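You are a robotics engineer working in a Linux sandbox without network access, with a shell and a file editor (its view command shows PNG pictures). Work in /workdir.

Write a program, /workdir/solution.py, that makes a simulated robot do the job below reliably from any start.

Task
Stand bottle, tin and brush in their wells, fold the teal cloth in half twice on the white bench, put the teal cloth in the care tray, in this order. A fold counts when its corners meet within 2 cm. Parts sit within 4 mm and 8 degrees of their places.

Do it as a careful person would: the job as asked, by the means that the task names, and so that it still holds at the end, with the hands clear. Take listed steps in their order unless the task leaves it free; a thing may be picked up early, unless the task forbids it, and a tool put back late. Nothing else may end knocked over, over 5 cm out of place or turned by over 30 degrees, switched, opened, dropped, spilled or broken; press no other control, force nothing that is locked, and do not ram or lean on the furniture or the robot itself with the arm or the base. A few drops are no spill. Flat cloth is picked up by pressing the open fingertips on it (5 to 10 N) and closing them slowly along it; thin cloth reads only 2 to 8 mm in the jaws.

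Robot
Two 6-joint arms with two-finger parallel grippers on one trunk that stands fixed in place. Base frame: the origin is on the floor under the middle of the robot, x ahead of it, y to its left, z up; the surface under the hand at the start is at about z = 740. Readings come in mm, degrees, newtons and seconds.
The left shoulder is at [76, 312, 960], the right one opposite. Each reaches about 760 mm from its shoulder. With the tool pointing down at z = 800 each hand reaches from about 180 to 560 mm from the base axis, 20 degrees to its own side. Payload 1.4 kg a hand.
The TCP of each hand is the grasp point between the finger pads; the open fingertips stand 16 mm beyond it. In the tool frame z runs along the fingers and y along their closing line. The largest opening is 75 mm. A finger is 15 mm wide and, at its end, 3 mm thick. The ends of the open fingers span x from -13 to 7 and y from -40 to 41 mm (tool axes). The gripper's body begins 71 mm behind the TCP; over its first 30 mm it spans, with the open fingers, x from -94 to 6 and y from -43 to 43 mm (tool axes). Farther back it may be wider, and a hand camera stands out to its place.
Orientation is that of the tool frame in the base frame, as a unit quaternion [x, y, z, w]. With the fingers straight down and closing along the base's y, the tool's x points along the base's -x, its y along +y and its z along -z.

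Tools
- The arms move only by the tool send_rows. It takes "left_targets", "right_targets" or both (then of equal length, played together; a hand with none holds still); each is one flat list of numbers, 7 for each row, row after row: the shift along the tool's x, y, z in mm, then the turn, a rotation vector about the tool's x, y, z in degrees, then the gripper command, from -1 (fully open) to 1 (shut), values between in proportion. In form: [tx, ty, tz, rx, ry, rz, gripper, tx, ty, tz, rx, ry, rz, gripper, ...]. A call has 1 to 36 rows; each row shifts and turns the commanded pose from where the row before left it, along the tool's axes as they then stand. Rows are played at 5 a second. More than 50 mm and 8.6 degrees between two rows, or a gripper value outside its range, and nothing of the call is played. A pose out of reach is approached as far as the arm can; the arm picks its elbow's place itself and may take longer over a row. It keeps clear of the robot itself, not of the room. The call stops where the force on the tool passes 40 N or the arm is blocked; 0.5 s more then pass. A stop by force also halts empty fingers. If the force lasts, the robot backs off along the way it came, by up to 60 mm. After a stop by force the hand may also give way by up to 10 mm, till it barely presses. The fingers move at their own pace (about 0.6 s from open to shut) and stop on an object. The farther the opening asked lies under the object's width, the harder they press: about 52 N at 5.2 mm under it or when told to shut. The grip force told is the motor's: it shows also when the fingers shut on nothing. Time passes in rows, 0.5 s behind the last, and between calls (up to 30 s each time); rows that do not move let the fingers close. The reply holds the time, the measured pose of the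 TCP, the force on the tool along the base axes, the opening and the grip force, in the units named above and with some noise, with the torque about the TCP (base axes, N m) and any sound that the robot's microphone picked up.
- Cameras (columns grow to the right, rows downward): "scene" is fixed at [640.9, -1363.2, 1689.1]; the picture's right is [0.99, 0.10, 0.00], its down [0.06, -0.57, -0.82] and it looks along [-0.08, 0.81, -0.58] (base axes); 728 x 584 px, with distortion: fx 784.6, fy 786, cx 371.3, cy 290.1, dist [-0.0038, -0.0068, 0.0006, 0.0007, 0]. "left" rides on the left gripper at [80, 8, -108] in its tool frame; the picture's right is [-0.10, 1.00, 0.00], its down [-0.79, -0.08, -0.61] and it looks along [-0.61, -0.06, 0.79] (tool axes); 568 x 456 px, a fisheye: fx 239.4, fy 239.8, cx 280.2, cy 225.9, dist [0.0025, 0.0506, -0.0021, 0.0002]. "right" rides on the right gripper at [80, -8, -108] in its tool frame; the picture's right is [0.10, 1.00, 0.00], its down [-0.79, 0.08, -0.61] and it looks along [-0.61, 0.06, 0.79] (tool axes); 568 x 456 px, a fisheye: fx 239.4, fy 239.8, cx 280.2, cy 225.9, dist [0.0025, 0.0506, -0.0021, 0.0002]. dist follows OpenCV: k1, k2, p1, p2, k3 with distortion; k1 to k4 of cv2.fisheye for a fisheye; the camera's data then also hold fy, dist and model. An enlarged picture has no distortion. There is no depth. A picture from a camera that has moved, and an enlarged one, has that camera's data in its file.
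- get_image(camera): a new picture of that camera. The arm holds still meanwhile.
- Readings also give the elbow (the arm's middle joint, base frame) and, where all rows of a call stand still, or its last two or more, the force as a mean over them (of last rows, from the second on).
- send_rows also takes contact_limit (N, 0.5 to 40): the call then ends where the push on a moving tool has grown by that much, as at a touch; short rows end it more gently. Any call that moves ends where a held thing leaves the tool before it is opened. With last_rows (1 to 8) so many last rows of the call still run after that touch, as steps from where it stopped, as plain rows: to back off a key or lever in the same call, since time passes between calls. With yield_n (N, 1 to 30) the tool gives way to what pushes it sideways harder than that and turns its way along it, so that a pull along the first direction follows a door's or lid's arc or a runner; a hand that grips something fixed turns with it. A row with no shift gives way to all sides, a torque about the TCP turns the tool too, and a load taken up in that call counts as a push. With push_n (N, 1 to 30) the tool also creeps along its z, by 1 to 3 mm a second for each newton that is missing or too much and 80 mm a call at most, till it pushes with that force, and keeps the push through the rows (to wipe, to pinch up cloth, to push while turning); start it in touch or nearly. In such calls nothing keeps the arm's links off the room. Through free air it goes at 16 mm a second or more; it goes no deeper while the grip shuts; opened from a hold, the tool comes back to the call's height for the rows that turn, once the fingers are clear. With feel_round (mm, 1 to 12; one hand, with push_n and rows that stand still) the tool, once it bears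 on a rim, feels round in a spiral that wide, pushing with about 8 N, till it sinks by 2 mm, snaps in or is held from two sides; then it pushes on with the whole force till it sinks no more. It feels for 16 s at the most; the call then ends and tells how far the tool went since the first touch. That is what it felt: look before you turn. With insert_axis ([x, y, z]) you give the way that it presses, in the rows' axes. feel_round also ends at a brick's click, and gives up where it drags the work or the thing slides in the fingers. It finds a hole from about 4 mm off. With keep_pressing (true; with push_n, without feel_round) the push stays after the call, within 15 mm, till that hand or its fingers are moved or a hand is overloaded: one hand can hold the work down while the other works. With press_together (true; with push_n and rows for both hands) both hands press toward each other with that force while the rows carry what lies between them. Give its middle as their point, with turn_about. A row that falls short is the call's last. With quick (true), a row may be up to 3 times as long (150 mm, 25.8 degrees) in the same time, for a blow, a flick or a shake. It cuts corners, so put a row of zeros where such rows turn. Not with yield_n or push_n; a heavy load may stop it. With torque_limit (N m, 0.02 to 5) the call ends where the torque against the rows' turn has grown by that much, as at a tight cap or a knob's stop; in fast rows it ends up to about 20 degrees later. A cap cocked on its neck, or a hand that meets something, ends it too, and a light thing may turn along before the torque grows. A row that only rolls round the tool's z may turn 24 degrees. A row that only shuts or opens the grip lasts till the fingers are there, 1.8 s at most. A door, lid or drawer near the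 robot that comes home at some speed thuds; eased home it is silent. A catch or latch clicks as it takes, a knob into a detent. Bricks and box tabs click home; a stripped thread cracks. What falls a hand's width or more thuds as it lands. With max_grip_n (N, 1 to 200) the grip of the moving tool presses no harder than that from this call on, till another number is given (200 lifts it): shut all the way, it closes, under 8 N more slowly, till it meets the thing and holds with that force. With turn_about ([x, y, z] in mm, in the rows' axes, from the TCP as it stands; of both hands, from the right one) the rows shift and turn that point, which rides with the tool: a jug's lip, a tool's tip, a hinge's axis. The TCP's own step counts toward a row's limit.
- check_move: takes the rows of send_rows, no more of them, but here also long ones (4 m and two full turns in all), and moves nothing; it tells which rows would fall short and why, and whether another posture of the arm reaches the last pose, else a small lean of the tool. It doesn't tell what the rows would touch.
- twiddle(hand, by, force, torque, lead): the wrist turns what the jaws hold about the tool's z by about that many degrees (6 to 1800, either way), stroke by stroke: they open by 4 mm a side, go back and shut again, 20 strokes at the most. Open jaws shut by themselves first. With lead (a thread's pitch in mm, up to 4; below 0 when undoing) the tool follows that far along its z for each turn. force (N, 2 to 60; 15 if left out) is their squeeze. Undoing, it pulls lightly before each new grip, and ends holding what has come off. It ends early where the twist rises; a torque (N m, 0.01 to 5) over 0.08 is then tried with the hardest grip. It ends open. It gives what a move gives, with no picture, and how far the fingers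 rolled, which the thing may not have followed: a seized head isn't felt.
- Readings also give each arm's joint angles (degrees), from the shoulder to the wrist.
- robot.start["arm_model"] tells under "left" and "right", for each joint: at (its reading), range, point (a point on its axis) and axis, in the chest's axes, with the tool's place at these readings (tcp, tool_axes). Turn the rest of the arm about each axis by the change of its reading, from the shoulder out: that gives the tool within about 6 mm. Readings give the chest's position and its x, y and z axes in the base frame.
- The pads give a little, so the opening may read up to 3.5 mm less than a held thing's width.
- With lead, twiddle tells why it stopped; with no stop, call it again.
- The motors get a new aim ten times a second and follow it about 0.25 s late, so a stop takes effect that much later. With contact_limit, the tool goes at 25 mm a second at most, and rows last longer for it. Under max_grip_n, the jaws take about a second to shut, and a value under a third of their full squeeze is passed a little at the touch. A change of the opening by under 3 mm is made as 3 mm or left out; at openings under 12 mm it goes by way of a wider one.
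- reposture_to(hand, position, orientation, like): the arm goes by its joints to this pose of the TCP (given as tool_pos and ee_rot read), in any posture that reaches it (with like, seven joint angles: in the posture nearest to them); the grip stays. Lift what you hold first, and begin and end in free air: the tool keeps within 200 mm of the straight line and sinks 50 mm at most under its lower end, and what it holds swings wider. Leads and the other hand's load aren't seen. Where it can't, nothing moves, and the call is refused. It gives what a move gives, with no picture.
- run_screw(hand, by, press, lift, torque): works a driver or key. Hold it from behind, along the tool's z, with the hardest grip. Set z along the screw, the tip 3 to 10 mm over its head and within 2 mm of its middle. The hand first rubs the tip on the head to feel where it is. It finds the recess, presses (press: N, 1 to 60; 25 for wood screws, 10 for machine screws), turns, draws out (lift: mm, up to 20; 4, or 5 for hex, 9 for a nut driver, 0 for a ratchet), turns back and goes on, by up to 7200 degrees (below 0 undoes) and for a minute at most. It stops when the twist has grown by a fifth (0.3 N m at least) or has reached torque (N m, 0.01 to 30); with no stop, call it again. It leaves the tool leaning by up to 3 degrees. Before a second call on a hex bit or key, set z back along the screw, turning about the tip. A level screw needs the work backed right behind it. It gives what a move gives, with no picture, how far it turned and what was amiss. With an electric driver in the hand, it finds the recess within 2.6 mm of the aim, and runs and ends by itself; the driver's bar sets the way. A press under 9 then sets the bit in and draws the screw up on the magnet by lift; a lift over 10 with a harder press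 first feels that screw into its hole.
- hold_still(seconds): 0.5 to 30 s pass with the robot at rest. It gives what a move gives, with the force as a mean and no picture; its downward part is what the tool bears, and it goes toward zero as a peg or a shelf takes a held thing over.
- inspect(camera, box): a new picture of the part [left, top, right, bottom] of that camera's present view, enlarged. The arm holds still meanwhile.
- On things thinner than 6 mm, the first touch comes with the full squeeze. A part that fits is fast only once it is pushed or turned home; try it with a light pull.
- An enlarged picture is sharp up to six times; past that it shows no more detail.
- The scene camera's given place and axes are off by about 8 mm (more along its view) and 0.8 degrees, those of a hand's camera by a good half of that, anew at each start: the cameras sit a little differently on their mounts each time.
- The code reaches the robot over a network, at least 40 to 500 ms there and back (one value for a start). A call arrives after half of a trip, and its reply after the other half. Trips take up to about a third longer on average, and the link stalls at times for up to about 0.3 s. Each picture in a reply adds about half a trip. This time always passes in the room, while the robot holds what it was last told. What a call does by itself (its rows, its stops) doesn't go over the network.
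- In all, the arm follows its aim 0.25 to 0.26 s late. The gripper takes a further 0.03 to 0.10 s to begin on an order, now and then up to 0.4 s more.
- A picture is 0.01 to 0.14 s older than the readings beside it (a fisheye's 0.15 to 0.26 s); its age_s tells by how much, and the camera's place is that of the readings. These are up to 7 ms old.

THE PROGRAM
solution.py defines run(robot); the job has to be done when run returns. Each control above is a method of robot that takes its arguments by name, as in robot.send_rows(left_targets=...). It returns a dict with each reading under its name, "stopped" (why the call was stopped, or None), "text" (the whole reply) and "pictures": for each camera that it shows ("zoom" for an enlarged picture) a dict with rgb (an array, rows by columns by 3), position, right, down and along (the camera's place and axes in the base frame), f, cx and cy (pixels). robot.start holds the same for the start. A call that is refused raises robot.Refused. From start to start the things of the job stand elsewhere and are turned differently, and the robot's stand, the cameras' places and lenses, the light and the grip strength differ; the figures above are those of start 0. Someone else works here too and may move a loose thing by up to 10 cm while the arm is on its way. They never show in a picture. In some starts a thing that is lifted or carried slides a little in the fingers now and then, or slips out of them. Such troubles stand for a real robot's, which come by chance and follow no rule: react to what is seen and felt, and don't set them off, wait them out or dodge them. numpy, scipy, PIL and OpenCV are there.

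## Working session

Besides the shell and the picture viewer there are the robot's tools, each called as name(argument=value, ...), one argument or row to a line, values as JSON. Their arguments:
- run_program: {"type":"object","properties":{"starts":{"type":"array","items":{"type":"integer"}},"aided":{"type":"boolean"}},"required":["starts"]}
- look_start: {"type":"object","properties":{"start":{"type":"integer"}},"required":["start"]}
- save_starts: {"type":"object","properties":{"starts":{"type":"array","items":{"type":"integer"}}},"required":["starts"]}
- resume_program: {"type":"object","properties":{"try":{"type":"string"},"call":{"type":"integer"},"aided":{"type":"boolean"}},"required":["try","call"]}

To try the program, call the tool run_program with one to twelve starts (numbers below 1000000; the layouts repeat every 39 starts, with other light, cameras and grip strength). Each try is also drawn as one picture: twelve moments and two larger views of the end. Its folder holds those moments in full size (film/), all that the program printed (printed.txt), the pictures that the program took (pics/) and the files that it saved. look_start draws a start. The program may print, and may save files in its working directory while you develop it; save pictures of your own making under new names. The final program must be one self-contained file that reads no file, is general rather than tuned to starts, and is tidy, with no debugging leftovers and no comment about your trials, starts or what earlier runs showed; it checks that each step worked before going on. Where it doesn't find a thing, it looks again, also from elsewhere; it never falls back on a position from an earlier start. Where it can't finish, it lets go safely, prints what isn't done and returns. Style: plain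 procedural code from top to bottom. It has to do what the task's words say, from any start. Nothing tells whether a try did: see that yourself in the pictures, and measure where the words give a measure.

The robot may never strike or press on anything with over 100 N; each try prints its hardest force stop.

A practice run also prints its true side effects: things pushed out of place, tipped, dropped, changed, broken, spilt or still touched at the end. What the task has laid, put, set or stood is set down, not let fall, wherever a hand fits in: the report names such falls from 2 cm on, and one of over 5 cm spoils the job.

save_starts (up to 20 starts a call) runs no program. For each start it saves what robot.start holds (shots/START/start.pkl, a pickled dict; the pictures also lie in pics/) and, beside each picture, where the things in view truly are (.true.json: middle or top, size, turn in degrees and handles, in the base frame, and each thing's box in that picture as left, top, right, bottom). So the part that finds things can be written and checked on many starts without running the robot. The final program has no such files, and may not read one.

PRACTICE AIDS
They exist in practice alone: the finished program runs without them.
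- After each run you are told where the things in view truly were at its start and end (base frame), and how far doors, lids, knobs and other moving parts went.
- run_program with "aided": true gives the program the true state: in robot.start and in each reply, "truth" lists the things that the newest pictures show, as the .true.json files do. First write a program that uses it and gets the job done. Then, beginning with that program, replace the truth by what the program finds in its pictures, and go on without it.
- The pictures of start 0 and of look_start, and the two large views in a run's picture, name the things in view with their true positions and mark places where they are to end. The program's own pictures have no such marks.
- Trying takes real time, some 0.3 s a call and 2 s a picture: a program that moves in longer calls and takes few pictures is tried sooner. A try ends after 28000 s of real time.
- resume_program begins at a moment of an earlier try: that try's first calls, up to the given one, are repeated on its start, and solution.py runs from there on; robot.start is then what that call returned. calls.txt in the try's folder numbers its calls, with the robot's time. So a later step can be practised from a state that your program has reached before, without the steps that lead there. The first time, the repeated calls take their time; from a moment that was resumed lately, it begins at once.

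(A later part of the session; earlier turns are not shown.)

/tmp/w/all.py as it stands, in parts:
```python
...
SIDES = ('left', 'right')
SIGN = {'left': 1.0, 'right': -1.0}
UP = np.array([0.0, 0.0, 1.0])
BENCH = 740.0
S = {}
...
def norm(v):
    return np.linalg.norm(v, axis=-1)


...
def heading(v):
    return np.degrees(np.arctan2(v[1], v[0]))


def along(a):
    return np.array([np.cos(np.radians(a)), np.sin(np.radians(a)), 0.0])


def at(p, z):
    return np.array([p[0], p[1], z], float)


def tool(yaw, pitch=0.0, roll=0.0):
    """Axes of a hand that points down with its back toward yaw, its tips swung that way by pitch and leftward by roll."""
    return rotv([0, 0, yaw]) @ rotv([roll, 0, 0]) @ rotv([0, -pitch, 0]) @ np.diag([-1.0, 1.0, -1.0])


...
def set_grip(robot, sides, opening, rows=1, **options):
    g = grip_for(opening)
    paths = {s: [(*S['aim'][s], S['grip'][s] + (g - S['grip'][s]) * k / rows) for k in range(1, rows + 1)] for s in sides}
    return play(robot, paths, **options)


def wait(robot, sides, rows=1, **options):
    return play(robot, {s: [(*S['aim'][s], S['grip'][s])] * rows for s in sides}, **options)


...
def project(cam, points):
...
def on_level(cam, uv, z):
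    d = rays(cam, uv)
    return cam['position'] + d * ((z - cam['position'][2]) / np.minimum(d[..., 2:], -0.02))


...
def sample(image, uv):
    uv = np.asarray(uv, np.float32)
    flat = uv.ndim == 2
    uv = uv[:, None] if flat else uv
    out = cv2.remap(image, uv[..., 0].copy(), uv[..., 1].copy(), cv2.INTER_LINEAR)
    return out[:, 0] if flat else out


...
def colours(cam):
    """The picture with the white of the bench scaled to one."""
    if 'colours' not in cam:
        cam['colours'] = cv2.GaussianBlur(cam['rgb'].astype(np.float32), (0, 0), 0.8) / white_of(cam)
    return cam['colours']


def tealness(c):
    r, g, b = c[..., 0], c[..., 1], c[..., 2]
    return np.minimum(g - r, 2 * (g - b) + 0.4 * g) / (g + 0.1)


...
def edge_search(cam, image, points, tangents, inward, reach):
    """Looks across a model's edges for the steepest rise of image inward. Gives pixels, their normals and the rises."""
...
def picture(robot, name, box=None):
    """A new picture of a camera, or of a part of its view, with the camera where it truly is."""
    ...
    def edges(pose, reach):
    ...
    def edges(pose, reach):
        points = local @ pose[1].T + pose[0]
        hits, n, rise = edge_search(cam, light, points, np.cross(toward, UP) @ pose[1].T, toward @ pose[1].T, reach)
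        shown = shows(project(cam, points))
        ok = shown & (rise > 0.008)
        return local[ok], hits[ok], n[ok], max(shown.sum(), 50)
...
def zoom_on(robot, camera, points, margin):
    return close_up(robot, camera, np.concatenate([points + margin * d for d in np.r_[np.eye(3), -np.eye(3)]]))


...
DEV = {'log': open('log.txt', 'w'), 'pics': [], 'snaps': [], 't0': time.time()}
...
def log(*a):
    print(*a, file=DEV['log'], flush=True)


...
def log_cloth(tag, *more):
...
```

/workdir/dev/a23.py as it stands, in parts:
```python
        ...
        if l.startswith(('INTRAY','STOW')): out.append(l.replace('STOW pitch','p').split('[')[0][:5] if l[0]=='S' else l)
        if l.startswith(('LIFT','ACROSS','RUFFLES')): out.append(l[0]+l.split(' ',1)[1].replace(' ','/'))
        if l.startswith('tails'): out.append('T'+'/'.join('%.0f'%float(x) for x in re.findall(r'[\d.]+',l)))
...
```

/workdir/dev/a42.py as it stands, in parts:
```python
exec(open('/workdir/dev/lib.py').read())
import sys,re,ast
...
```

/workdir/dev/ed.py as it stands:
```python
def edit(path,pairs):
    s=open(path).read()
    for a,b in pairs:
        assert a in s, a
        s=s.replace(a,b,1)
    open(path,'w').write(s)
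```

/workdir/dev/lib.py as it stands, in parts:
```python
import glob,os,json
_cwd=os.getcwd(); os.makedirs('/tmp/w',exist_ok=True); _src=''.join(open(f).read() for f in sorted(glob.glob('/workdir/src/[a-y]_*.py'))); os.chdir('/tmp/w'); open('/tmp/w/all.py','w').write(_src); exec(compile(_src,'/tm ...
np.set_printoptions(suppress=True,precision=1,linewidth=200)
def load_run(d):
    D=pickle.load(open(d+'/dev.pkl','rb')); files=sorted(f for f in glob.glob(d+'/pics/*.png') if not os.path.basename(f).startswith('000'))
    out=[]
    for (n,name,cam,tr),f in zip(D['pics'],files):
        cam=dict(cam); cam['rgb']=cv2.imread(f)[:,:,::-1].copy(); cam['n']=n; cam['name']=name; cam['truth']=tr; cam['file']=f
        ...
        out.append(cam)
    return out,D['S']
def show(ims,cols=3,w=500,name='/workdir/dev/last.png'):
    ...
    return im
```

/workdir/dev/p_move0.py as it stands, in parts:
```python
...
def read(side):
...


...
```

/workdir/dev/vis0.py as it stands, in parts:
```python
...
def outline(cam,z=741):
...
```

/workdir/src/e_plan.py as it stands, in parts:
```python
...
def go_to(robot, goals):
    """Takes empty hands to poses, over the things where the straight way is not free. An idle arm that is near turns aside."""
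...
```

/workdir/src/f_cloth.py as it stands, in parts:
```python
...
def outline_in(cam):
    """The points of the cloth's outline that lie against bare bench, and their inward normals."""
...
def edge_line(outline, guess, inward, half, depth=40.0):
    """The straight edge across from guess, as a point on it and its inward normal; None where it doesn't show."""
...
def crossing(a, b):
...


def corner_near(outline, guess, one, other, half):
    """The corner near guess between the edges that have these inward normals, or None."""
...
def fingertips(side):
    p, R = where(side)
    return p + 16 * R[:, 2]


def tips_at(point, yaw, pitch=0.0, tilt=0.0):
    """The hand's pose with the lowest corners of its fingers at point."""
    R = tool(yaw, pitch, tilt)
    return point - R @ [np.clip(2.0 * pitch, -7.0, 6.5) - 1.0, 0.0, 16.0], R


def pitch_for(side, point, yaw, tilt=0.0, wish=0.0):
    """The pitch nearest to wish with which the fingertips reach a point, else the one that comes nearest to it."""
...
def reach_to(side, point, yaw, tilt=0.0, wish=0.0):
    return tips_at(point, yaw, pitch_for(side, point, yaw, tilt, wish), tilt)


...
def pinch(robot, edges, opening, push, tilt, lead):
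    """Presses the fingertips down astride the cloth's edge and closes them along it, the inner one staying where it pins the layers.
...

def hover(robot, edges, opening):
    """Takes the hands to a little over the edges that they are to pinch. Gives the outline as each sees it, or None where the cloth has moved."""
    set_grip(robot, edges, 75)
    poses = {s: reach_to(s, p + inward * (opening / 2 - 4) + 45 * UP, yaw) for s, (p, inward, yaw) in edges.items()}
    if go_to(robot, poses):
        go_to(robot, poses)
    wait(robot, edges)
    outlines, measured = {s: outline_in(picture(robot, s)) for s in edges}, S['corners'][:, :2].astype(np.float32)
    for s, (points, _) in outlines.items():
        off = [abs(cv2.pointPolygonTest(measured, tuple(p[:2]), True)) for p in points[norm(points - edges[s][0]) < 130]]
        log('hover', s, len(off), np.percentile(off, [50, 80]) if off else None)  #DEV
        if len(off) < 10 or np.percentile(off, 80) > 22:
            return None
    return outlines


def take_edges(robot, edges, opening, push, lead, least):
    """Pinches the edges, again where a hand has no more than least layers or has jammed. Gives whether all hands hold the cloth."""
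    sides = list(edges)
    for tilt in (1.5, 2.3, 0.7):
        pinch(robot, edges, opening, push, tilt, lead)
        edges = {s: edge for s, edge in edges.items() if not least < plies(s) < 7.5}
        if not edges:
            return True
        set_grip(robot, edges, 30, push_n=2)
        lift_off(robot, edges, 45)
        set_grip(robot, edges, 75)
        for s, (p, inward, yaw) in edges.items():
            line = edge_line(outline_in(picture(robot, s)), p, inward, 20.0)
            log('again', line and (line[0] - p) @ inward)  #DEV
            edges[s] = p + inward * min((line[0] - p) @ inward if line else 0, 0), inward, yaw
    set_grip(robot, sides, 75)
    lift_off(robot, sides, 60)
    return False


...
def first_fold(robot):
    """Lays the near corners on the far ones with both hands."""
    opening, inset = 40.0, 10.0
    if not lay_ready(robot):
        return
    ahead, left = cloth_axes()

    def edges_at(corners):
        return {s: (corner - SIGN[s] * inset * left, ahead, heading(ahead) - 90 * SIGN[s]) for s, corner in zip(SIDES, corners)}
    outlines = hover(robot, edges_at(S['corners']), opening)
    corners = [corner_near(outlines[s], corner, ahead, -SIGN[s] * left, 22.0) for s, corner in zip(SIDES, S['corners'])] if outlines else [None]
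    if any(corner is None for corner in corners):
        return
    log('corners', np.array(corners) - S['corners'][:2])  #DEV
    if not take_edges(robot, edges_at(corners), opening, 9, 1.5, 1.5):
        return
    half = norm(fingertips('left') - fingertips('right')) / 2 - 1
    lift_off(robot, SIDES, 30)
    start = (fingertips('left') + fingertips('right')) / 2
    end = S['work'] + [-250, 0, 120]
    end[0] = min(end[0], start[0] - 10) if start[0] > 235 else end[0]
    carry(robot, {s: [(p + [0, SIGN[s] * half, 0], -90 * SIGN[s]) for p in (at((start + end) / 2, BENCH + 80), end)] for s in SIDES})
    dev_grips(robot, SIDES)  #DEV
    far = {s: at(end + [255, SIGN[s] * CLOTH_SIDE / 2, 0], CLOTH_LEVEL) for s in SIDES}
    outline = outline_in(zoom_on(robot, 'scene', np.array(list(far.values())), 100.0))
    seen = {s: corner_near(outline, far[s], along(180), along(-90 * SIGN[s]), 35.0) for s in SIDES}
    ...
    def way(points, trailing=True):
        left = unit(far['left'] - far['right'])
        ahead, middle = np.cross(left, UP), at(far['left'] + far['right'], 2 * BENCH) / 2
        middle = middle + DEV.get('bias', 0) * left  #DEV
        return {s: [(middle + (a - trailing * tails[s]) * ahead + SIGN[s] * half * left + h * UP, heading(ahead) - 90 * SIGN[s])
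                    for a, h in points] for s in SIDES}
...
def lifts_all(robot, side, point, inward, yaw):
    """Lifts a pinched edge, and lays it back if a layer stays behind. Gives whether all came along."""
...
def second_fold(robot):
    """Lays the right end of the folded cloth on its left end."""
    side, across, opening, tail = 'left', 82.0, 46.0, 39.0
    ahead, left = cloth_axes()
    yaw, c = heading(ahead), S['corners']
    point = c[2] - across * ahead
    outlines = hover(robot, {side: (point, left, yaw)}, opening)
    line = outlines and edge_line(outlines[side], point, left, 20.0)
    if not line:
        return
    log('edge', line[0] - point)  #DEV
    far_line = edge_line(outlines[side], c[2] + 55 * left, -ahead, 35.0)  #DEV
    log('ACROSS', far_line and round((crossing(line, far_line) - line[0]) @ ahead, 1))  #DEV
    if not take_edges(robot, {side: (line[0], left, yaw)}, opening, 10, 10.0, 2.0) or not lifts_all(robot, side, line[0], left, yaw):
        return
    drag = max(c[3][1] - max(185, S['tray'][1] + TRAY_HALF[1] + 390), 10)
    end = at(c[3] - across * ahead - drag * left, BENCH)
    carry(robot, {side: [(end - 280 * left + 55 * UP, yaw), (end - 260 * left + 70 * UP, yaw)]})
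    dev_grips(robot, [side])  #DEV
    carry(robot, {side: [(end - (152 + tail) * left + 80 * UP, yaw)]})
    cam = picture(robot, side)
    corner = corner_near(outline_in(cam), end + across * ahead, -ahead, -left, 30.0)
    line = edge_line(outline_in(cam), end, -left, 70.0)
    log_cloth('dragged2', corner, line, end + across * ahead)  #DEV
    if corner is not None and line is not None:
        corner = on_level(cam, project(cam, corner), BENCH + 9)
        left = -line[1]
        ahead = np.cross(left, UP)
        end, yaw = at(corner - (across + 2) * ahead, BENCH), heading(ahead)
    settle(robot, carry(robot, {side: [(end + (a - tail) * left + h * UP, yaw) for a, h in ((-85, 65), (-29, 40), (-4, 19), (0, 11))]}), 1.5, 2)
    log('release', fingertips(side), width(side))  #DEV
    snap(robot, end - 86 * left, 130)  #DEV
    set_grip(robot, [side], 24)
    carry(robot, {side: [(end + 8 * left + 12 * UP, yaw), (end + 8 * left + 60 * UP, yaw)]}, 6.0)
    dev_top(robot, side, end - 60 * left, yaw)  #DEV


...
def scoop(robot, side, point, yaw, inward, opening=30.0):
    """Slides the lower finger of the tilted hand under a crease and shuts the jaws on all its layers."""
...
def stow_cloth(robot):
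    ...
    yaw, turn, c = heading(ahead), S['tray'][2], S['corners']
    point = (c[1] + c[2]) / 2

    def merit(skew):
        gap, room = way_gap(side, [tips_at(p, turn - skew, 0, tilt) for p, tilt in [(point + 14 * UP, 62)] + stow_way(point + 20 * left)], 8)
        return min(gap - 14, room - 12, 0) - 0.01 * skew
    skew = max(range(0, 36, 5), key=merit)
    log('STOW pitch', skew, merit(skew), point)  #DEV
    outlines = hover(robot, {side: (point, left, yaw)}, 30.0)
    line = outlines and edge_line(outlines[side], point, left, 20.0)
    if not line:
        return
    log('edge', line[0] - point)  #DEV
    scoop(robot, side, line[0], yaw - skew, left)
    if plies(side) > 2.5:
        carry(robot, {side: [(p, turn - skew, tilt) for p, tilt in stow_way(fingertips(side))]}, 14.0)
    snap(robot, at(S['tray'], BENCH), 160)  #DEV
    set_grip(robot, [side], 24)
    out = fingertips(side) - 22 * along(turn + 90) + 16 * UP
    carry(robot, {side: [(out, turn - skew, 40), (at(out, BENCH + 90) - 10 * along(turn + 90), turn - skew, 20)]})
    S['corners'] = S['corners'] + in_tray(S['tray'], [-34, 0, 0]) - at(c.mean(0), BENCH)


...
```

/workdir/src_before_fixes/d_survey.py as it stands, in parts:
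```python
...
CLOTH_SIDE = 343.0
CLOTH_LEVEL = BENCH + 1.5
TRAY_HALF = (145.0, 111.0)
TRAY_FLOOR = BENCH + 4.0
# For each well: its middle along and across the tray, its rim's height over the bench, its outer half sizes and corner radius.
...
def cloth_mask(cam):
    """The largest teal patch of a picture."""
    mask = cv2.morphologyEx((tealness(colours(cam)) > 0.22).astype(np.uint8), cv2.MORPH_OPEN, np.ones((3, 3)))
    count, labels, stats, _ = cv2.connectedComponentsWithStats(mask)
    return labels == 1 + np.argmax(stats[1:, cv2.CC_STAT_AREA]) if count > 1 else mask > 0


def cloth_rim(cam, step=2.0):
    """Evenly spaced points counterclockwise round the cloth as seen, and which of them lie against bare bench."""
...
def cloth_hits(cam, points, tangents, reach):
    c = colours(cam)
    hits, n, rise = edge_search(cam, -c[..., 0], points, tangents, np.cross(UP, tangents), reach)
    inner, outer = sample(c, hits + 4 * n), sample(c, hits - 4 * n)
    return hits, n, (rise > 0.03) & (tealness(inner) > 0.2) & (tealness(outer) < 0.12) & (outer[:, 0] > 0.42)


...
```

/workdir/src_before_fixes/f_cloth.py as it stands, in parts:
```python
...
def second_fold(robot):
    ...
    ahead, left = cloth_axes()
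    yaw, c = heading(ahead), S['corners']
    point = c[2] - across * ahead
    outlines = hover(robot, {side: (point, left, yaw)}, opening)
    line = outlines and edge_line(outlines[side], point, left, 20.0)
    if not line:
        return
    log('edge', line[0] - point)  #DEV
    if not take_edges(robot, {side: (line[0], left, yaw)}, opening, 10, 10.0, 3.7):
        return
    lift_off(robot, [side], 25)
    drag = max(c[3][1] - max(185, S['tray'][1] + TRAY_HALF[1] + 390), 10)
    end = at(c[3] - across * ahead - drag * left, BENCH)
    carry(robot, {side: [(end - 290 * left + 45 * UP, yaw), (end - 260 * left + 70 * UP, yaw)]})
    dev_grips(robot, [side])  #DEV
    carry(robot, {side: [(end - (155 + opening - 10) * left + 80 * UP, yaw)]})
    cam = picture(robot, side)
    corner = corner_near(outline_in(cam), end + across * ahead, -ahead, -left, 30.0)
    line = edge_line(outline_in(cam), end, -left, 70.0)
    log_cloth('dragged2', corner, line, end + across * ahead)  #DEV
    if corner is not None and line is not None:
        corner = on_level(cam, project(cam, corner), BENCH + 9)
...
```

```bash
cd /workdir; python3 - <<'E'
import sys
sys.path.insert(0,'dev')
from ed import edit
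edit('src/f_cloth.py',[
("    return p + 16 * R[:, 2]\n","    return p + R @ [-1.0, 0.0, 16.0]\n"),
('''    """The hand's pose with the lowest corners of its fingers at point."""
    R = tool(yaw, pitch, tilt)
    return point - R @ [np.clip(2.0 * pitch, -7.0, 6.5) - 1.0, 0.0, 16.0], R
''','''    """The hand's pose with the middle of its fingertips over point and their lowest corners on its level."""
    R = tool(yaw, pitch, tilt)
    return point - R @ [-1.0, 0.0, 16.0] + 6.5 * abs(np.sin(np.radians(pitch))) * UP, R
'''),
('''    return tips_at(point, yaw, pitch_for(side, point, yaw, tilt, wish), tilt)
''','''    """The hand's pose with the lowest corners of its fingers at point, pitched as its reach asks."""
    pitch = pitch_for(side, point + 4 * along(yaw), yaw, tilt, wish)
    return tips_at(point + np.clip(2.0 * pitch, -7.0, 6.5) * np.cos(np.radians(pitch)) * along(yaw), yaw, pitch, tilt)
'''),
('''    half = norm(fingertips('left') - fingertips('right')) / 2 - 1
''','''    half = norm(fingertips('left') - fingertips('right')) / 2 - 0.25
    aside = (fingertips('left') + fingertips('right') - sum(corners)) @ left / 2 - 1
    log('aside', aside, half)  #DEV
'''),
("(middle + (a - trailing * tails[s]) * ahead + SIGN[s] * half * left + h * UP,","(middle + (a - trailing * tails[s]) * ahead + (aside + SIGN[s] * half) * left + h * UP,"),
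("'left', 82.0, 46.0, 39.0","'left', 82.0, 46.0, 37.5"),
('''    far_line = edge_line(outlines[side], c[2] + 55 * left, -ahead, 35.0)  #DEV
    log('ACROSS', far_line and round((crossing(line, far_line) - line[0]) @ ahead, 1))  #DEV
    if not take_edges(robot, {side: (line[0], left, yaw)}, opening, 10, 10.0, 2.0) or not lifts_all(robot, side, line[0], left, yaw):
        return
''','''    if not take_edges(robot, {side: (line[0], left, yaw)}, opening, 10, 10.0, 3.7):
        return
    across = (c[2] - fingertips(side)) @ ahead
    if not lifts_all(robot, side, line[0], left, yaw):
        return
'''),
('''    cam = picture(robot, side)
    corner = corner_near(outline_in(cam), end + across * ahead, -ahead, -left, 30.0)
    line = edge_line(outline_in(cam), end, -left, 70.0)
    log_cloth('dragged2', corner, line, end + across * ahead)  #DEV
    if corner is not None and line is not None:
        corner = on_level(cam, project(cam, corner), BENCH + 9)
        left = -line[1]
        ahead = np.cross(left, UP)
        end, yaw = at(corner - (across + 2) * ahead, BENCH), heading(ahead)
''','''
    # The hand's camera tells where the left end lies, and the scene camera where the far edge does.
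    cam, corner = picture(robot, side), end + across * ahead
    seen, line = corner_near(outline_in(cam), corner, -ahead, -left, 30.0), edge_line(outline_in(cam), end, -left, 70.0)
    log_cloth('dragged2', seen, line, corner)  #DEV
    if seen is not None and line is not None:
        corner, left = on_level(cam, project(cam, seen), BENCH + 9), -line[1]
        ahead = np.cross(left, UP)
    seen = corner_near(outline_in(zoom_on(robot, 'scene', corner[None], 80.0)), corner, -ahead, -left, 25.0)
    log('SCENE', None if seen is None else seen - corner, corner, across)  #DEV
    further = 0.0 if seen is None else (seen - corner) @ ahead
    end, yaw = at(corner + (further - across) * ahead, BENCH), heading(ahead)
'''),
])
E
cat > dev/a46.py <<'E'
exec(open('/workdir/dev/lib.py').read())
import itertools
S['things']={}
def mk(t):
    def cloth_mask(cam):
        mask = cv2.morphologyEx((tealness(colours(cam)) > t).astype(np.uint8), cv2.MORPH_OPEN, np.ones((3, 3)))
        count, labels, stats, _ = cv2.connectedComponentsWithStats(mask)
        return labels == 1 + np.argmax(stats[1:, cv2.CC_STAT_AREA]) if count > 1 else mask > 0
    return cloth_mask
def mh(t):
    def cloth_hits(cam, points, tangents, reach):
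        c = colours(cam)
        hits, n, rise = edge_search(cam, -c[..., 0], points, tangents, np.cross(UP, tangents), reach)
        inner, outer = sample(c, hits + 4 * n), sample(c, hits - 4 * n)
        return hits, n, (rise > 0.03) & (tealness(inner) > t) & (tealness(outer) < 0.12) & (outer[:, 0] > 0.42)
    return cloth_hits
for f in sorted(glob.glob('/tmp/w/st_*.pkl')):
    cam,pt=pickle.load(open(f,'rb'))[:2]
    out=[]
    for a,b in ((.22,.2),(.18,.16),(.15,.14),(.13,.12)):
        cloth_mask,cloth_hits=mk(a),mh(b)
        o=outline_in(cam); l=edge_line(o,pt,np.array([0,1.,0]),20.)
        near=(np.abs(o[0][:,0]-pt[0])<60)&(np.abs(o[0][:,1]-pt[1])<25)
        out.append(f"{near.sum():3d} {'None' if l is None else round((l[0]-pt)[1],1)}")
    print(f[10:-4],' | '.join(out))
E
python3 dev/a46.py
```

```text
038_start1  60 -5.9 |  60 -5.9 |  60 -5.9 |  60 -5.9
038_start11  61 -3.9 |  61 -3.9 |  60 -3.9 |  60 -3.9
038_start14  57 -1.6 |  56 -1.6 |  58 -1.6 |  56 -1.6
038_start15  61 -2.0 |  60 -2.0 |  60 -2.0 |  60 -2.0
038_start19  55 -6.4 |  56 -6.4 |  56 -6.4 |  56 -6.4
038_start24  33 -5.1 |  34 -5.1 |  34 -5.1 |  34 -5.1
038_start26  60 -10.2 |  60 -10.2 |  60 -10.2 |  60 -10.2
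038_start38  34 -2.2 |  40 -2.2 |  38 -2.2 |  35 -2.2
038_start7  40 -5.3 |  43 -5.4 |  41 -5.4 |  41 -5.4
048_start100  50 -6.0 |  51 -6.0 |  50 -6.0 |  49 -6.0
048_start109   5 None |  48 -7.2 |  48 -7.2 |  49 -7.2
048_start113  60 -2.6 |  60 -2.6 |  60 -2.6 |  60 -2.6
048_start22  35 -1.3 |  34 -1.4 |  34 -1.3 |  34 -1.3
048_start31  53 -2.3 |  52 -2.3 |  52 -2.3 |  53 -2.2
048_start35  51 -0.3 |  51 -0.3 |  52 -0.3 |  50 -0.3
048_start48  35 -2.6 |  36 -2.6 |  37 -2.6 |  36 -2.6
048_start61  45 -6.0 |  45 -6.0 |  45 -6.0 |  45 -6.0
048_start70   0 None |  24 -7.2 |  38 -7.2 |  39 -7.2
048_start87  41 -6.0 |  41 -6.0 |  44 -6.0 |  44 -6.0
048_start9  21 -1.6 |  38 -1.6 |  38 -1.6 |  38 -1.6
```

```bash
cd /workdir; cat > dev/a47.py <<'E'
exec(open('/workdir/dev/lib.py').read())
def mk(cam,t):
    mask = cv2.morphologyEx((tealness(colours(cam)) > t).astype(np.uint8), cv2.MORPH_OPEN, np.ones((3, 3)))
    count, labels, stats, _ = cv2.connectedComponentsWithStats(mask)
    return labels == 1 + np.argmax(stats[1:, cv2.CC_STAT_AREA]) if count > 1 else mask > 0
res=[]
def check(cam,tag):
    a,b=mk(cam,.22),mk(cam,.15)
    if a.sum()<500: return
    d=cv2.distanceTransform((~a).astype(np.uint8),cv2.DIST_L2,3)
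    res.append((float(d[b].max()),int((d[b]>3).sum()),tag))
for f in sorted(glob.glob('/workdir/shots/*/start.pkl')):
    st=pickle.load(open(f,'rb'))
    for k,c in st['pictures'].items():
        if k=='scene': check(dict(c),f+k)
for d in sorted(glob.glob('/workdir/runs/048_start*')+glob.glob('/workdir/runs/038_start*')):
    pics,_=load_run(d)
    for c in pics: check(c,c['file'])
res.sort(reverse=True); print(len(res), sum(r[1]>30 for r in res))
for r in res[:40]: print(r)
E
time python3 dev/a47.py
```

```text
1783 395
(278.07269287109375, 47367, '/workdir/runs/038_start38/pics/150_zoom.png')
(224.71304321289062, 12652, '/workdir/runs/048_start22/pics/126_zoom.png')
(216.27880859375, 69847, '/workdir/runs/038_start24/pics/177_zoom.png')
(215.53468322753906, 5832, '/workdir/runs/038_start26/pics/191_right.png')
(192.91030883789062, 40343, '/workdir/runs/048_start87/pics/166_zoom.png')
(186.9127197265625, 46424, '/workdir/runs/038_start11/pics/175_zoom.png')
(182.4958953857422, 56308, '/workdir/runs/038_start26/pics/170_zoom.png')
(163.4103546142578, 4488, '/workdir/runs/038_start24/pics/327_zoom.png')
(153.58641052246094, 1105, '/workdir/runs/038_start7/pics/276_right.png')
(152.93324279785156, 2549, '/workdir/runs/048_start31/pics/113_zoom.png')
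(140.52548217773438, 15546, '/workdir/runs/038_start26/pics/176_zoom.png')
(137.5831298828125, 4391, '/workdir/runs/038_start19/pics/184_zoom.png')
(129.66925048828125, 47962, '/workdir/runs/048_start74/pics/142_zoom.png')
(115.54801177978516, 1287, '/workdir/runs/038_start17/pics/210_zoom.png')
(114.67033386230469, 2434, '/workdir/runs/048_start61/pics/115_zoom.png')
(108.52589416503906, 19445, '/workdir/runs/038_start32/pics/153_zoom.png')
(104.1302261352539, 19486, '/workdir/runs/038_start14/pics/147_zoom.png')
(104.06684875488281, 9701, '/workdir/runs/038_start14/pics/310_left.png')
(101.49688720703125, 48577, '/workdir/runs/038_start32/pics/174_zoom.png')
(99.43933868408203, 1943, '/workdir/runs/038_start38/pics/341_zoom.png')
(96.412841796875, 1836, '/workdir/runs/038_start15/pics/356_zoom.png')
(95.53520965576172, 1076, '/workdir/runs/038_start26/pics/340_left.png')
(95.38766479492188, 47848, '/workdir/runs/038_start26/pics/166_zoom.png')
(89.55240631103516, 8455, '/workdir/runs/038_start38/pics/105_zoom.png')
(88.77283477783203, 51554, '/workdir/runs/038_start7/pics/171_zoom.png')
(88.18310546875, 8596, '/workdir/runs/038_start14/pics/108_zoom.png')
(87.96537017822266, 3480, '/workdir/runs/048_start100/pics/111_zoom.png')
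(87.29830932617188, 7931, '/workdir/runs/038_start38/pics/075_zoom.png')
(87.26317596435547, 1987, '/workdir/runs/038_start7/pics/346_zoom.png')
(86.95413970947266, 15415, '/workdir/runs/038_start11/pics/080_zoom.png')
(86.94019317626953, 1192, '/workdir/runs/038_start11/pics/186_zoom.png')
(86.27308654785156, 2090, '/workdir/runs/048_start22/pics/128_zoom.png')
(84.8475570678711, 37965, '/workdir/runs/038_start19/pics/175_zoom.png')
(76.68798065185547, 10199, '/workdir/runs/038_start14/pics/148_zoom.png')
(75.27642822265625, 22215, '/workdir/runs/038_start38/pics/171_zoom.png')
(75.262451171875, 493, '/workdir/runs/038_start17/pics/205_zoom.png')
(70.1293716430664, 591, '/workdir/runs/048_start70/pics/148_left.png')
(69.75016021728516, 4308, '/workdir/runs/038_start1/pics/176_zoom.png')
(67.53112030029297, 569, '/workdir/runs/048_start109/pics/134_left.png')
(65.4245376586914, 13386, '/workdir/runs/038_start7/pics/176_zoom.png')
real	0m42.930s
user	0m43.213s
sys	0m2.668s
```

```bash
cd /workdir; python3 - <<'E'
import sys
sys.path.insert(0,'dev')
from ed import edit
edit('src/d_survey.py',[
("(tealness(colours(cam)) > 0.22).astype","(tealness(colours(cam)) > cam.get('teal', TEAL)).astype"),
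("(tealness(inner) > 0.2) & (tealness(outer) < 0.12)","(tealness(inner) > cam.get('teal', TEAL) - 0.02) & (tealness(outer) < 0.12)"),
("CLOTH_LEVEL = BENCH + 1.5\n","CLOTH_LEVEL = BENCH + 1.5\nTEAL = 0.22\n"),
])
s=open('src/f_cloth.py').read()
a=s.index("def hover("); b=s.index("def take_edges(")
s=s[:a]+'''def lies_still(robot):
    """Whether the scene camera sees no cloth outside the place where it was measured."""
    before = np.r_[cloth_rim(S['cloth_view'])[0], S['corners']]
    hull = cv2.convexHull(before[:, :2].astype(np.float32))
    depths = np.array([cv2.pointPolygonTest(hull, tuple(p[:2]), True) for p in outline_in(zoom_on(robot, 'scene', before, 60.0))[0]])
    log('STILL', len(depths), np.sum(depths < -3), np.sum(depths < -7))  #DEV
    return np.sum(depths < -7) < 25


def outline_round(robot, side, point):
    """The cloth's outline as a hand's camera sees it round a point, also where a sheen makes the cloth pale."""
    cam = picture(robot, side)
    return max((outline_in({**cam, 'teal': teal}) for teal in (TEAL, 0.15)), key=lambda outline: np.sum(norm(outline[0] - point) < 50))


def edge_point(robot, side, point, inward):
    """The point of the cloth's edge that a hand's camera sees across from point, else point itself."""
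    line = edge_line(outline_round(robot, side, point), point, inward, 20.0)
    log('edge', line and line[0] - point)  #DEV
    return line[0] if line else point


def hover(robot, edges, opening):
    """Takes the hands to a little over the edges that they are to pinch. Gives whether they got there and the cloth still lies as measured."""
    set_grip(robot, edges, 75)
    poses = {s: reach_to(s, p + inward * (opening / 2 - 4) + 45 * UP, yaw) for s, (p, inward, yaw) in edges.items()}
    if go_to(robot, poses) and go_to(robot, poses):
        return False
    wait(robot, edges)
    return lies_still(robot)


'''+s[b:]
open('src/f_cloth.py','w').write(s)
edit('src/f_cloth.py',[
('''        for s, (p, inward, yaw) in edges.items():
            line = edge_line(outline_in(picture(robot, s)), p, inward, 20.0)
            log('again', line and (line[0] - p) @ inward)  #DEV
            edges[s] = p + inward * min((line[0] - p) @ inward if line else 0, 0), inward, yaw
''','''        edges = {s: (p + inward * min((edge_point(robot, s, p, inward) - p) @ inward, 0), inward, yaw) for s, (p, inward, yaw) in edges.items()}
'''),
('''    outlines = hover(robot, edges_at(S['corners']), opening)
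    corners = [corner_near(outlines[s], corner, ahead, -SIGN[s] * left, 22.0) for s, corner in zip(SIDES, S['corners'])] if outlines else [None]
    if any(corner is None for corner in corners):
        return
''','''    if not hover(robot, edges_at(S['corners']), opening):
        return
    corners = [corner_near(outline_round(robot, s, corner), corner, ahead, -SIGN[s] * left, 22.0) for s, corner in zip(SIDES, S['corners'])]
    corners = [afar if near is None else near for near, afar in zip(corners, S['corners'])]
'''),
('''    outlines = hover(robot, {side: (point, left, yaw)}, opening)
    line = outlines and edge_line(outlines[side], point, left, 20.0)
    if not line:
        return
    log('edge', line[0] - point)  #DEV
    if not take_edges(robot, {side: (line[0], left, yaw)}, opening, 10, 10.0, 3.7):
''','''    if not hover(robot, {side: (point, left, yaw)}, opening):
        return
    point = edge_point(robot, side, point, left)
    if not take_edges(robot, {side: (point, left, yaw)}, opening, 10, 10.0, 3.7):
'''),
("lifts_all(robot, side, line[0], left, yaw)","lifts_all(robot, side, point, left, yaw)"),
('''    outlines = hover(robot, {side: (point, left, yaw)}, 30.0)
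    line = outlines and edge_line(outlines[side], point, left, 20.0)
    if not line:
        return
    log('edge', line[0] - point)  #DEV
    scoop(robot, side, line[0], yaw - skew, left)
''','''    if not hover(robot, {side: (point, left, yaw)}, 30.0):
        return
    scoop(robot, side, edge_point(robot, side, point, left), yaw - skew, left)
'''),
])
edit('dev/a23.py',[("('LIFT','ACROSS','RUFFLES')","('LIFT','STILL','RUFFLES')")])
E
cat src/e_plan.py
```

```text
# ---------------------------------------------------------------- planning round the things on the bench

# Each thing as upright blocks with round corners: half length, half width, corner radius, bottom and top.
BLOCKS = {'bottle': [(20, 20, 20, 0, 92), (12, 12, 12, 92, 114)], 'tin': [(24, 24, 24, 0, 32)], 'brush': [(40, 15.5, 4, 0, 36)]}
THICKNESS = {'bottle': 40.0, 'tin': 48.0, 'brush': 31.0}
TIP_HEIGHTS = {'bottle': (50.0, 62.0), 'tin': (19.5,), 'brush': (20.0,)}
BACK_OFF = {'bottle': 72.0, 'tin': 45.0, 'brush': 45.0}
SAFE = BENCH + 175.0
WRIST_MOTOR = np.array([[ahead, across, down] for ahead in (42, 67, 92) for across in (-29, 0, 29) for down in (29, 0)], float)


def outside(points, pose, block):
    """How far points lie outside a block that stands at pose."""
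    hx, hy, r, bottom, top = block
    p = (points - pose[0]) @ pose[1]
    q = np.abs(p[..., :2]) - [hx - r, hy - r]
    d = np.stack([norm(np.maximum(q, 0)) + np.minimum(q.max(-1), 0) - r, np.maximum(bottom - p[..., 2], p[..., 2] - top)], -1)
    return norm(np.maximum(d, 0)) + np.minimum(d.max(-1), 0)


def hand_points(side, opening):
    """Points on the fingers and in the camera's view of them, and points on the rest of the hand, in the tool frame."""
    key = (side, round(opening))
    if key not in S.setdefault('clouds', {}):
        fingers = [np.linspace(f[a], f[b], 5) for f in finger_points(opening)
                   for a, b in ((0, 4), (1, 5), (2, 6), (3, 7), (4, 8), (5, 9), (6, 10), (7, 11), (9, 11), (5, 11))]
        body = [[x, y, z] for x in np.linspace(-94, 7, 7) for y in np.linspace(-44, 44, 7) for z in (-62, -82, -101)]
        motor = [[-44 + 32 * np.cos(a), 32 * np.sin(a), z] for a in np.arange(0, 6.2, 0.785) for z in (-120, -145, -170, -195)]
        camera = [[x, 8 * SIGN[side] + y, z] for x in (20, 45, 62, 80, 98) for y in (-20, 0, 20) for z in (-128, -110, -92 if x > 50 else -105)]
        view = [np.linspace([80, 0, -108], [10, y, 10], 7) for y in (-12, 12)]
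        S['clouds'][key] = np.concatenate(fingers + view), np.array(body + motor + camera)
    return S['clouds'][key]


def thing_points(name):
    return np.concatenate([rounded_box(hx, hy, r, 10.0)[0] + z * UP for hx, hy, r, bottom, top in BLOCKS[name]
                           for z in np.linspace(bottom, top, 2 + int((top - bottom) / 20))])


def points_at(name, pose):
    return thing_points(name) @ pose[1].T + pose[0]


def tray_gap(points, height=24.0):
    return outside(points, standing(at(S['tray'], BENCH), S['tray'][2]), (*TRAY_HALF, 12, 0, height)).min()


def free_space(points, spare=(), tray=True):
    """How far points keep off the things and the tray."""
    gaps = [outside(points, pose, block).min() for name, pose in S['things'].items() if name not in spare for block in BLOCKS[name]]
    return min(gaps + [tray_gap(points) if tray else 99.0])


def wrist_points(side, pose):
    """Points on the motor that stands out ahead of the hand's pivot."""
    wrist, pivot = links(side, joints_for(side, *pose)[0])[2:]
    down, across = unit(pivot - wrist), along(heading(pivot - arm_base(side)) + 90)
    return pivot + WRIST_MOTOR @ [np.cross(down, across), across, down]


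def clearance(side, pose, opening, target=None):
    """How far the hand keeps off everything; its fingers may be at the target and low over bench and tray."""
    fingers, rest = (points @ pose[1].T + pose[0] for points in hand_points(side, opening))
    rest = np.r_[rest, wrist_points(side, pose)]
    return min(free_space(fingers, [target], tray=False), free_space(rest), rest[:, 2].min() - BENCH)


def backed(pose, by):
    return pose[0] - by * pose[1][:, 2], pose[1]


def raised(pose, by):
    return pose[0] + by * UP, pose[1]


def within(pose, other):
    """The other pose as seen from pose."""
    return (other[0] - pose[0]) @ pose[1], pose[1].T @ other[1]


def onto(pose, local):
    return pose[0] + pose[1] @ local[0], pose[1] @ local[1]


def hand_for(place, held):
    """The pose of the hand that puts the held thing at place."""
    R = place[1] @ held[1].T
    return place[0] - R @ held[0], R


def standing(p, yaw=0.0):
    return np.asarray(p, float), rotv([0, 0, yaw])


def upright(place):
    return place[1][2, 2] > 0.7


def middle_of(name, place):
    return place[0] + place[1][:, 2] * BLOCKS[name][-1][4] / 2


def grip_on(name, place, yaw, pitch, height):
    """The hand's pose with the lowest corners of its fingers at this height on a standing thing, or low on one that lies."""
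    R = tool(yaw, pitch)
    drop = max(-(R @ [6, 0, 16])[2], -(R @ [-9, 0, 16])[2])
    tips = place[0] + place[1][:, 2] * height - (0 if upright(place) else THICKNESS[name] / 2 - 9) * UP
    return tips + drop * UP - at(R @ [0, 0, 9], 0), R


def worth(side, name, pose, opening, lift):
    """How good a pose at a thing is, with its ways in and out; below zero it will not do."""
    other_hand = arm_base(SIDES[side == 'left']) + [225, 0, 0]
    room = min(room_at(side, pose), room_at(side, raised(pose, lift)), norm((pose[0] - other_hand)[:2]) - 200)
    if room < 0:
        return room - 50
    ways = [backed(pose, BACK_OFF[name] * k) for k in (0, 0.5, 1)]
    room = min(room, room_at(side, ways[-1]))
    gap = min(clearance(side, way, opening, name) for way in ways)
    spin = abs(joints_for(side, *pose)[0][5])
    return min(room, gap - 3, 0) * 10 + min(room, 14) * 0.7 + min(gap, 16) - 0.025 * spin if min(room, gap - 3) >= 0 else min(room, gap - 3)


def long_axis(name, place):
    """The level axis across which a thing has to be gripped, or None."""
    return place[1][:, 2] if not upright(place) else place[1][:, 0] if name == 'brush' else None


def yaws_for(side, name, place):
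    if long_axis(name, place) is None:
        return heading(place[0] - arm_base(side)) + np.arange(-105.0, 106.0, 15.0)
    return heading(long_axis(name, place)) + np.array([0, 180.0])


def places_for(side, name, goal, held):
    """The poses in which the held thing may be set at goal, with the hand's for each."""
    if name == 'brush' and goal[1] is not None:
        radial = along(heading(goal[0] - arm_base(side)) + 90)
        turns = [rotv(-radial * lean) @ rotv([0, 0, turn]) @ goal[1] for turn in (0, 180) for lean in (0, 2, 4, 6, 9, 12, 16, 20, 24)]
        places = [(goal[0] + np.abs(R[2, :2]) @ [36, 13] * UP, R) for R in turns]
    else:
        places = [standing(goal[0], yaw) for yaw in range(0, 360, 10)]
    return [(place, hand_for(place, held)) for place in places]


def best_place(side, name, goal, held, lift):
    """The best of those poses: its worth, the thing's and the hand's."""
    rated = []
    for place, pose in places_for(side, name, goal, held):
        value, lean = worth(side, name, pose, THICKNESS[name] + 14, lift), np.degrees(np.arccos(min(place[1][2, 2], 1.0)))
        if side == 'left' and name == 'brush' and value >= 0:
            value = min(value, max(worth('right', name, grip_on(name, place, yaw, 5, 20), 57, 15) for yaw in yaws_for('right', name, place)))
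        rated.append((value if value < 0 else max(value - 1.5 * lean, 0.1 - lean / 300), place, pose))
    return max(rated, key=lambda r: r[0])


def best_grip(side, name, goals, lift):
    """The grip on a thing that best serves to set it at one of the goals: its worth, the hand's pose and that goal."""
    place, best = S['things'][name], (-np.inf, None, None)
    for height in TIP_HEIGHTS[name]:
        for pitch in sorted(range(-30, 71, 5), key=lambda a: abs(a - 15)):
            cost = 0.06 * abs(pitch - 15) + 0.6 * max(pitch - 45, 0) + 0.2 * (height - TIP_HEIGHTS[name][0])
            grips = [grip_on(name, place, yaw, pitch, height) for yaw in yaws_for(side, name, place)]
            grips = [g for g in grips if all(s != side or row_count(g, missed, 25.0, 18.0) > 1 for s, missed in S['missed'][-4:])]
            value, grip = max(((worth(side, name, g, THICKNESS[name] + 26, 18), g) for g in grips), key=lambda r: r[0], default=(-np.inf, None))
            for goal in goals:
                if value - cost * (value > 0) <= best[0]:
                    break
                both = min(value, best_place(side, name, goal, within(grip, place), lift)[0])
                both = both if both < 0 else max(both - cost, 0.0)
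                if both > best[0]:
                    best = both, grip, goal
    return best


def handover_spots():
    """Places well inside the cloth that lie about as near to one arm as to the other."""
    outline = S['corners'][:, :2].astype(np.float32)
    grid = [p for p in level_grid(S['corners'].mean(0), (180, 180), 15.0).reshape(-1, 3)
            if cv2.pointPolygonTest(outline, tuple(p[:2]), True) > 55 and free_space(p[None] + 10 * UP) > 70]
    return [(min(grid, key=lambda p: sum((norm((p - arm_base(s))[:2]) - r) ** 2 for s, r in zip(SIDES, radii))), None)
            for radii in ((450, 430), (540, 430))] if grid else []


def way_gap(side, poses, opening, name=None, held=None):
    """The least clearance and the least room of the joints along straight lines through poses."""
    gap = room = 99.0
    for a, b in zip(poses, poses[1:]):
        for pose in straight(a, b, int(row_count(a, b, 15.0, 8.0)) + 1):
            gap, room = min(gap, clearance(side, pose, opening, name)), min(room, room_at(side, pose))
            if held is not None:
                points = points_at(name, onto(pose, held))
                gap = min(gap, free_space(points, [name]), points[:, 2].min() - BENCH)
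    return gap, room


def carry_way(side, name, held, start, end, sag):
    """The lowest free way for a held thing between two poses of the hand, raised by the sag of the loaded arm."""
    across = np.cross(UP, unit(at(end[0] - start[0], 0)))
    best = (-np.inf, None)
    shapes = [(rise, bow, late) for rise in (0, 20, 40, 70, 110) for bow in (0, -50, 50, -100, 100, -150, 150) for late in ((5, 3, 1, 0) if rise == 0 else (0,))]
    for rise, bow, late in sorted(shapes, key=lambda w: w[0] + 0.15 * abs(w[1]) - w[2]):
        low = min(start[0][2], end[0][2])
        level = max(low + rise, end[0][2])
        way = [(at(start[0], max(start[0][2], low + rise)), start[1])]
        for k, (p, R) in enumerate(straight(start, end, 8), 1):
            z = way[0][0][2] + (level - way[0][0][2]) * np.clip((k - late) / 2, 0, 1)
            way.append((at(p + across * bow * np.sin(np.pi * k / 8), z), R))
        way = [leaned(side, raised(pose, sag), 1.0, 24) for pose in way + [end]]
        gap = way_gap(side, [raised(pose, -sag) for pose in way], THICKNESS[name], name, held)[0]
        room = min(room_at(side, pose) for pose in way)
        value = min(gap - min(9.0, way_gap(side, [end, end], THICKNESS[name], name, held)[0] - 1), room)
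        if value > best[0]:
            best = value, way
        if value >= 0:
            break
    return best[1]


def over(side, pose):
    """The pose at a height where nothing is in the way, drawn toward the arm's base as far as its reach asks."""
    if pose[0][2] >= SAFE:
        return pose
    home = unit(at(arm_base(side) - pose[0], 0)) * np.sign(norm((arm_base(side) - pose[0])[:2]) - 330)
    for back in range(0, 120, 10):
        high = leaned(side, (at(pose[0] + home * back, SAFE), pose[1]), 4.0, 14)
        if room_at(side, high) >= 4:
            break
    return high


def go_to(robot, goals):
    """Takes empty hands to poses, over the things where the straight way is not free. An idle arm that is near turns aside."""
    ways = {}
    for s, pose in goals.items():
        other = SIDES[s == 'left']
        if other not in goals and norm((where(other)[0] - pose[0])[:2]) < 280:
            aside = 40 * SIGN[other]
            travel(robot, {other: [over(other, where(other)), (at(arm_base(other) + 190 * along(aside), 1000.0), tool(aside, 8))]})
        here = true_pose(s, S['aim'][s])
        gap, room = way_gap(s, [here, pose], width(s)) if row_count(here, pose, 130.0, 50.0) < 1 else (0, 0)
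        ways[s] = [pose] if gap > 8 and room > 0 else [over(s, here), over(s, pose), pose]
    return travel(robot, ways)
```

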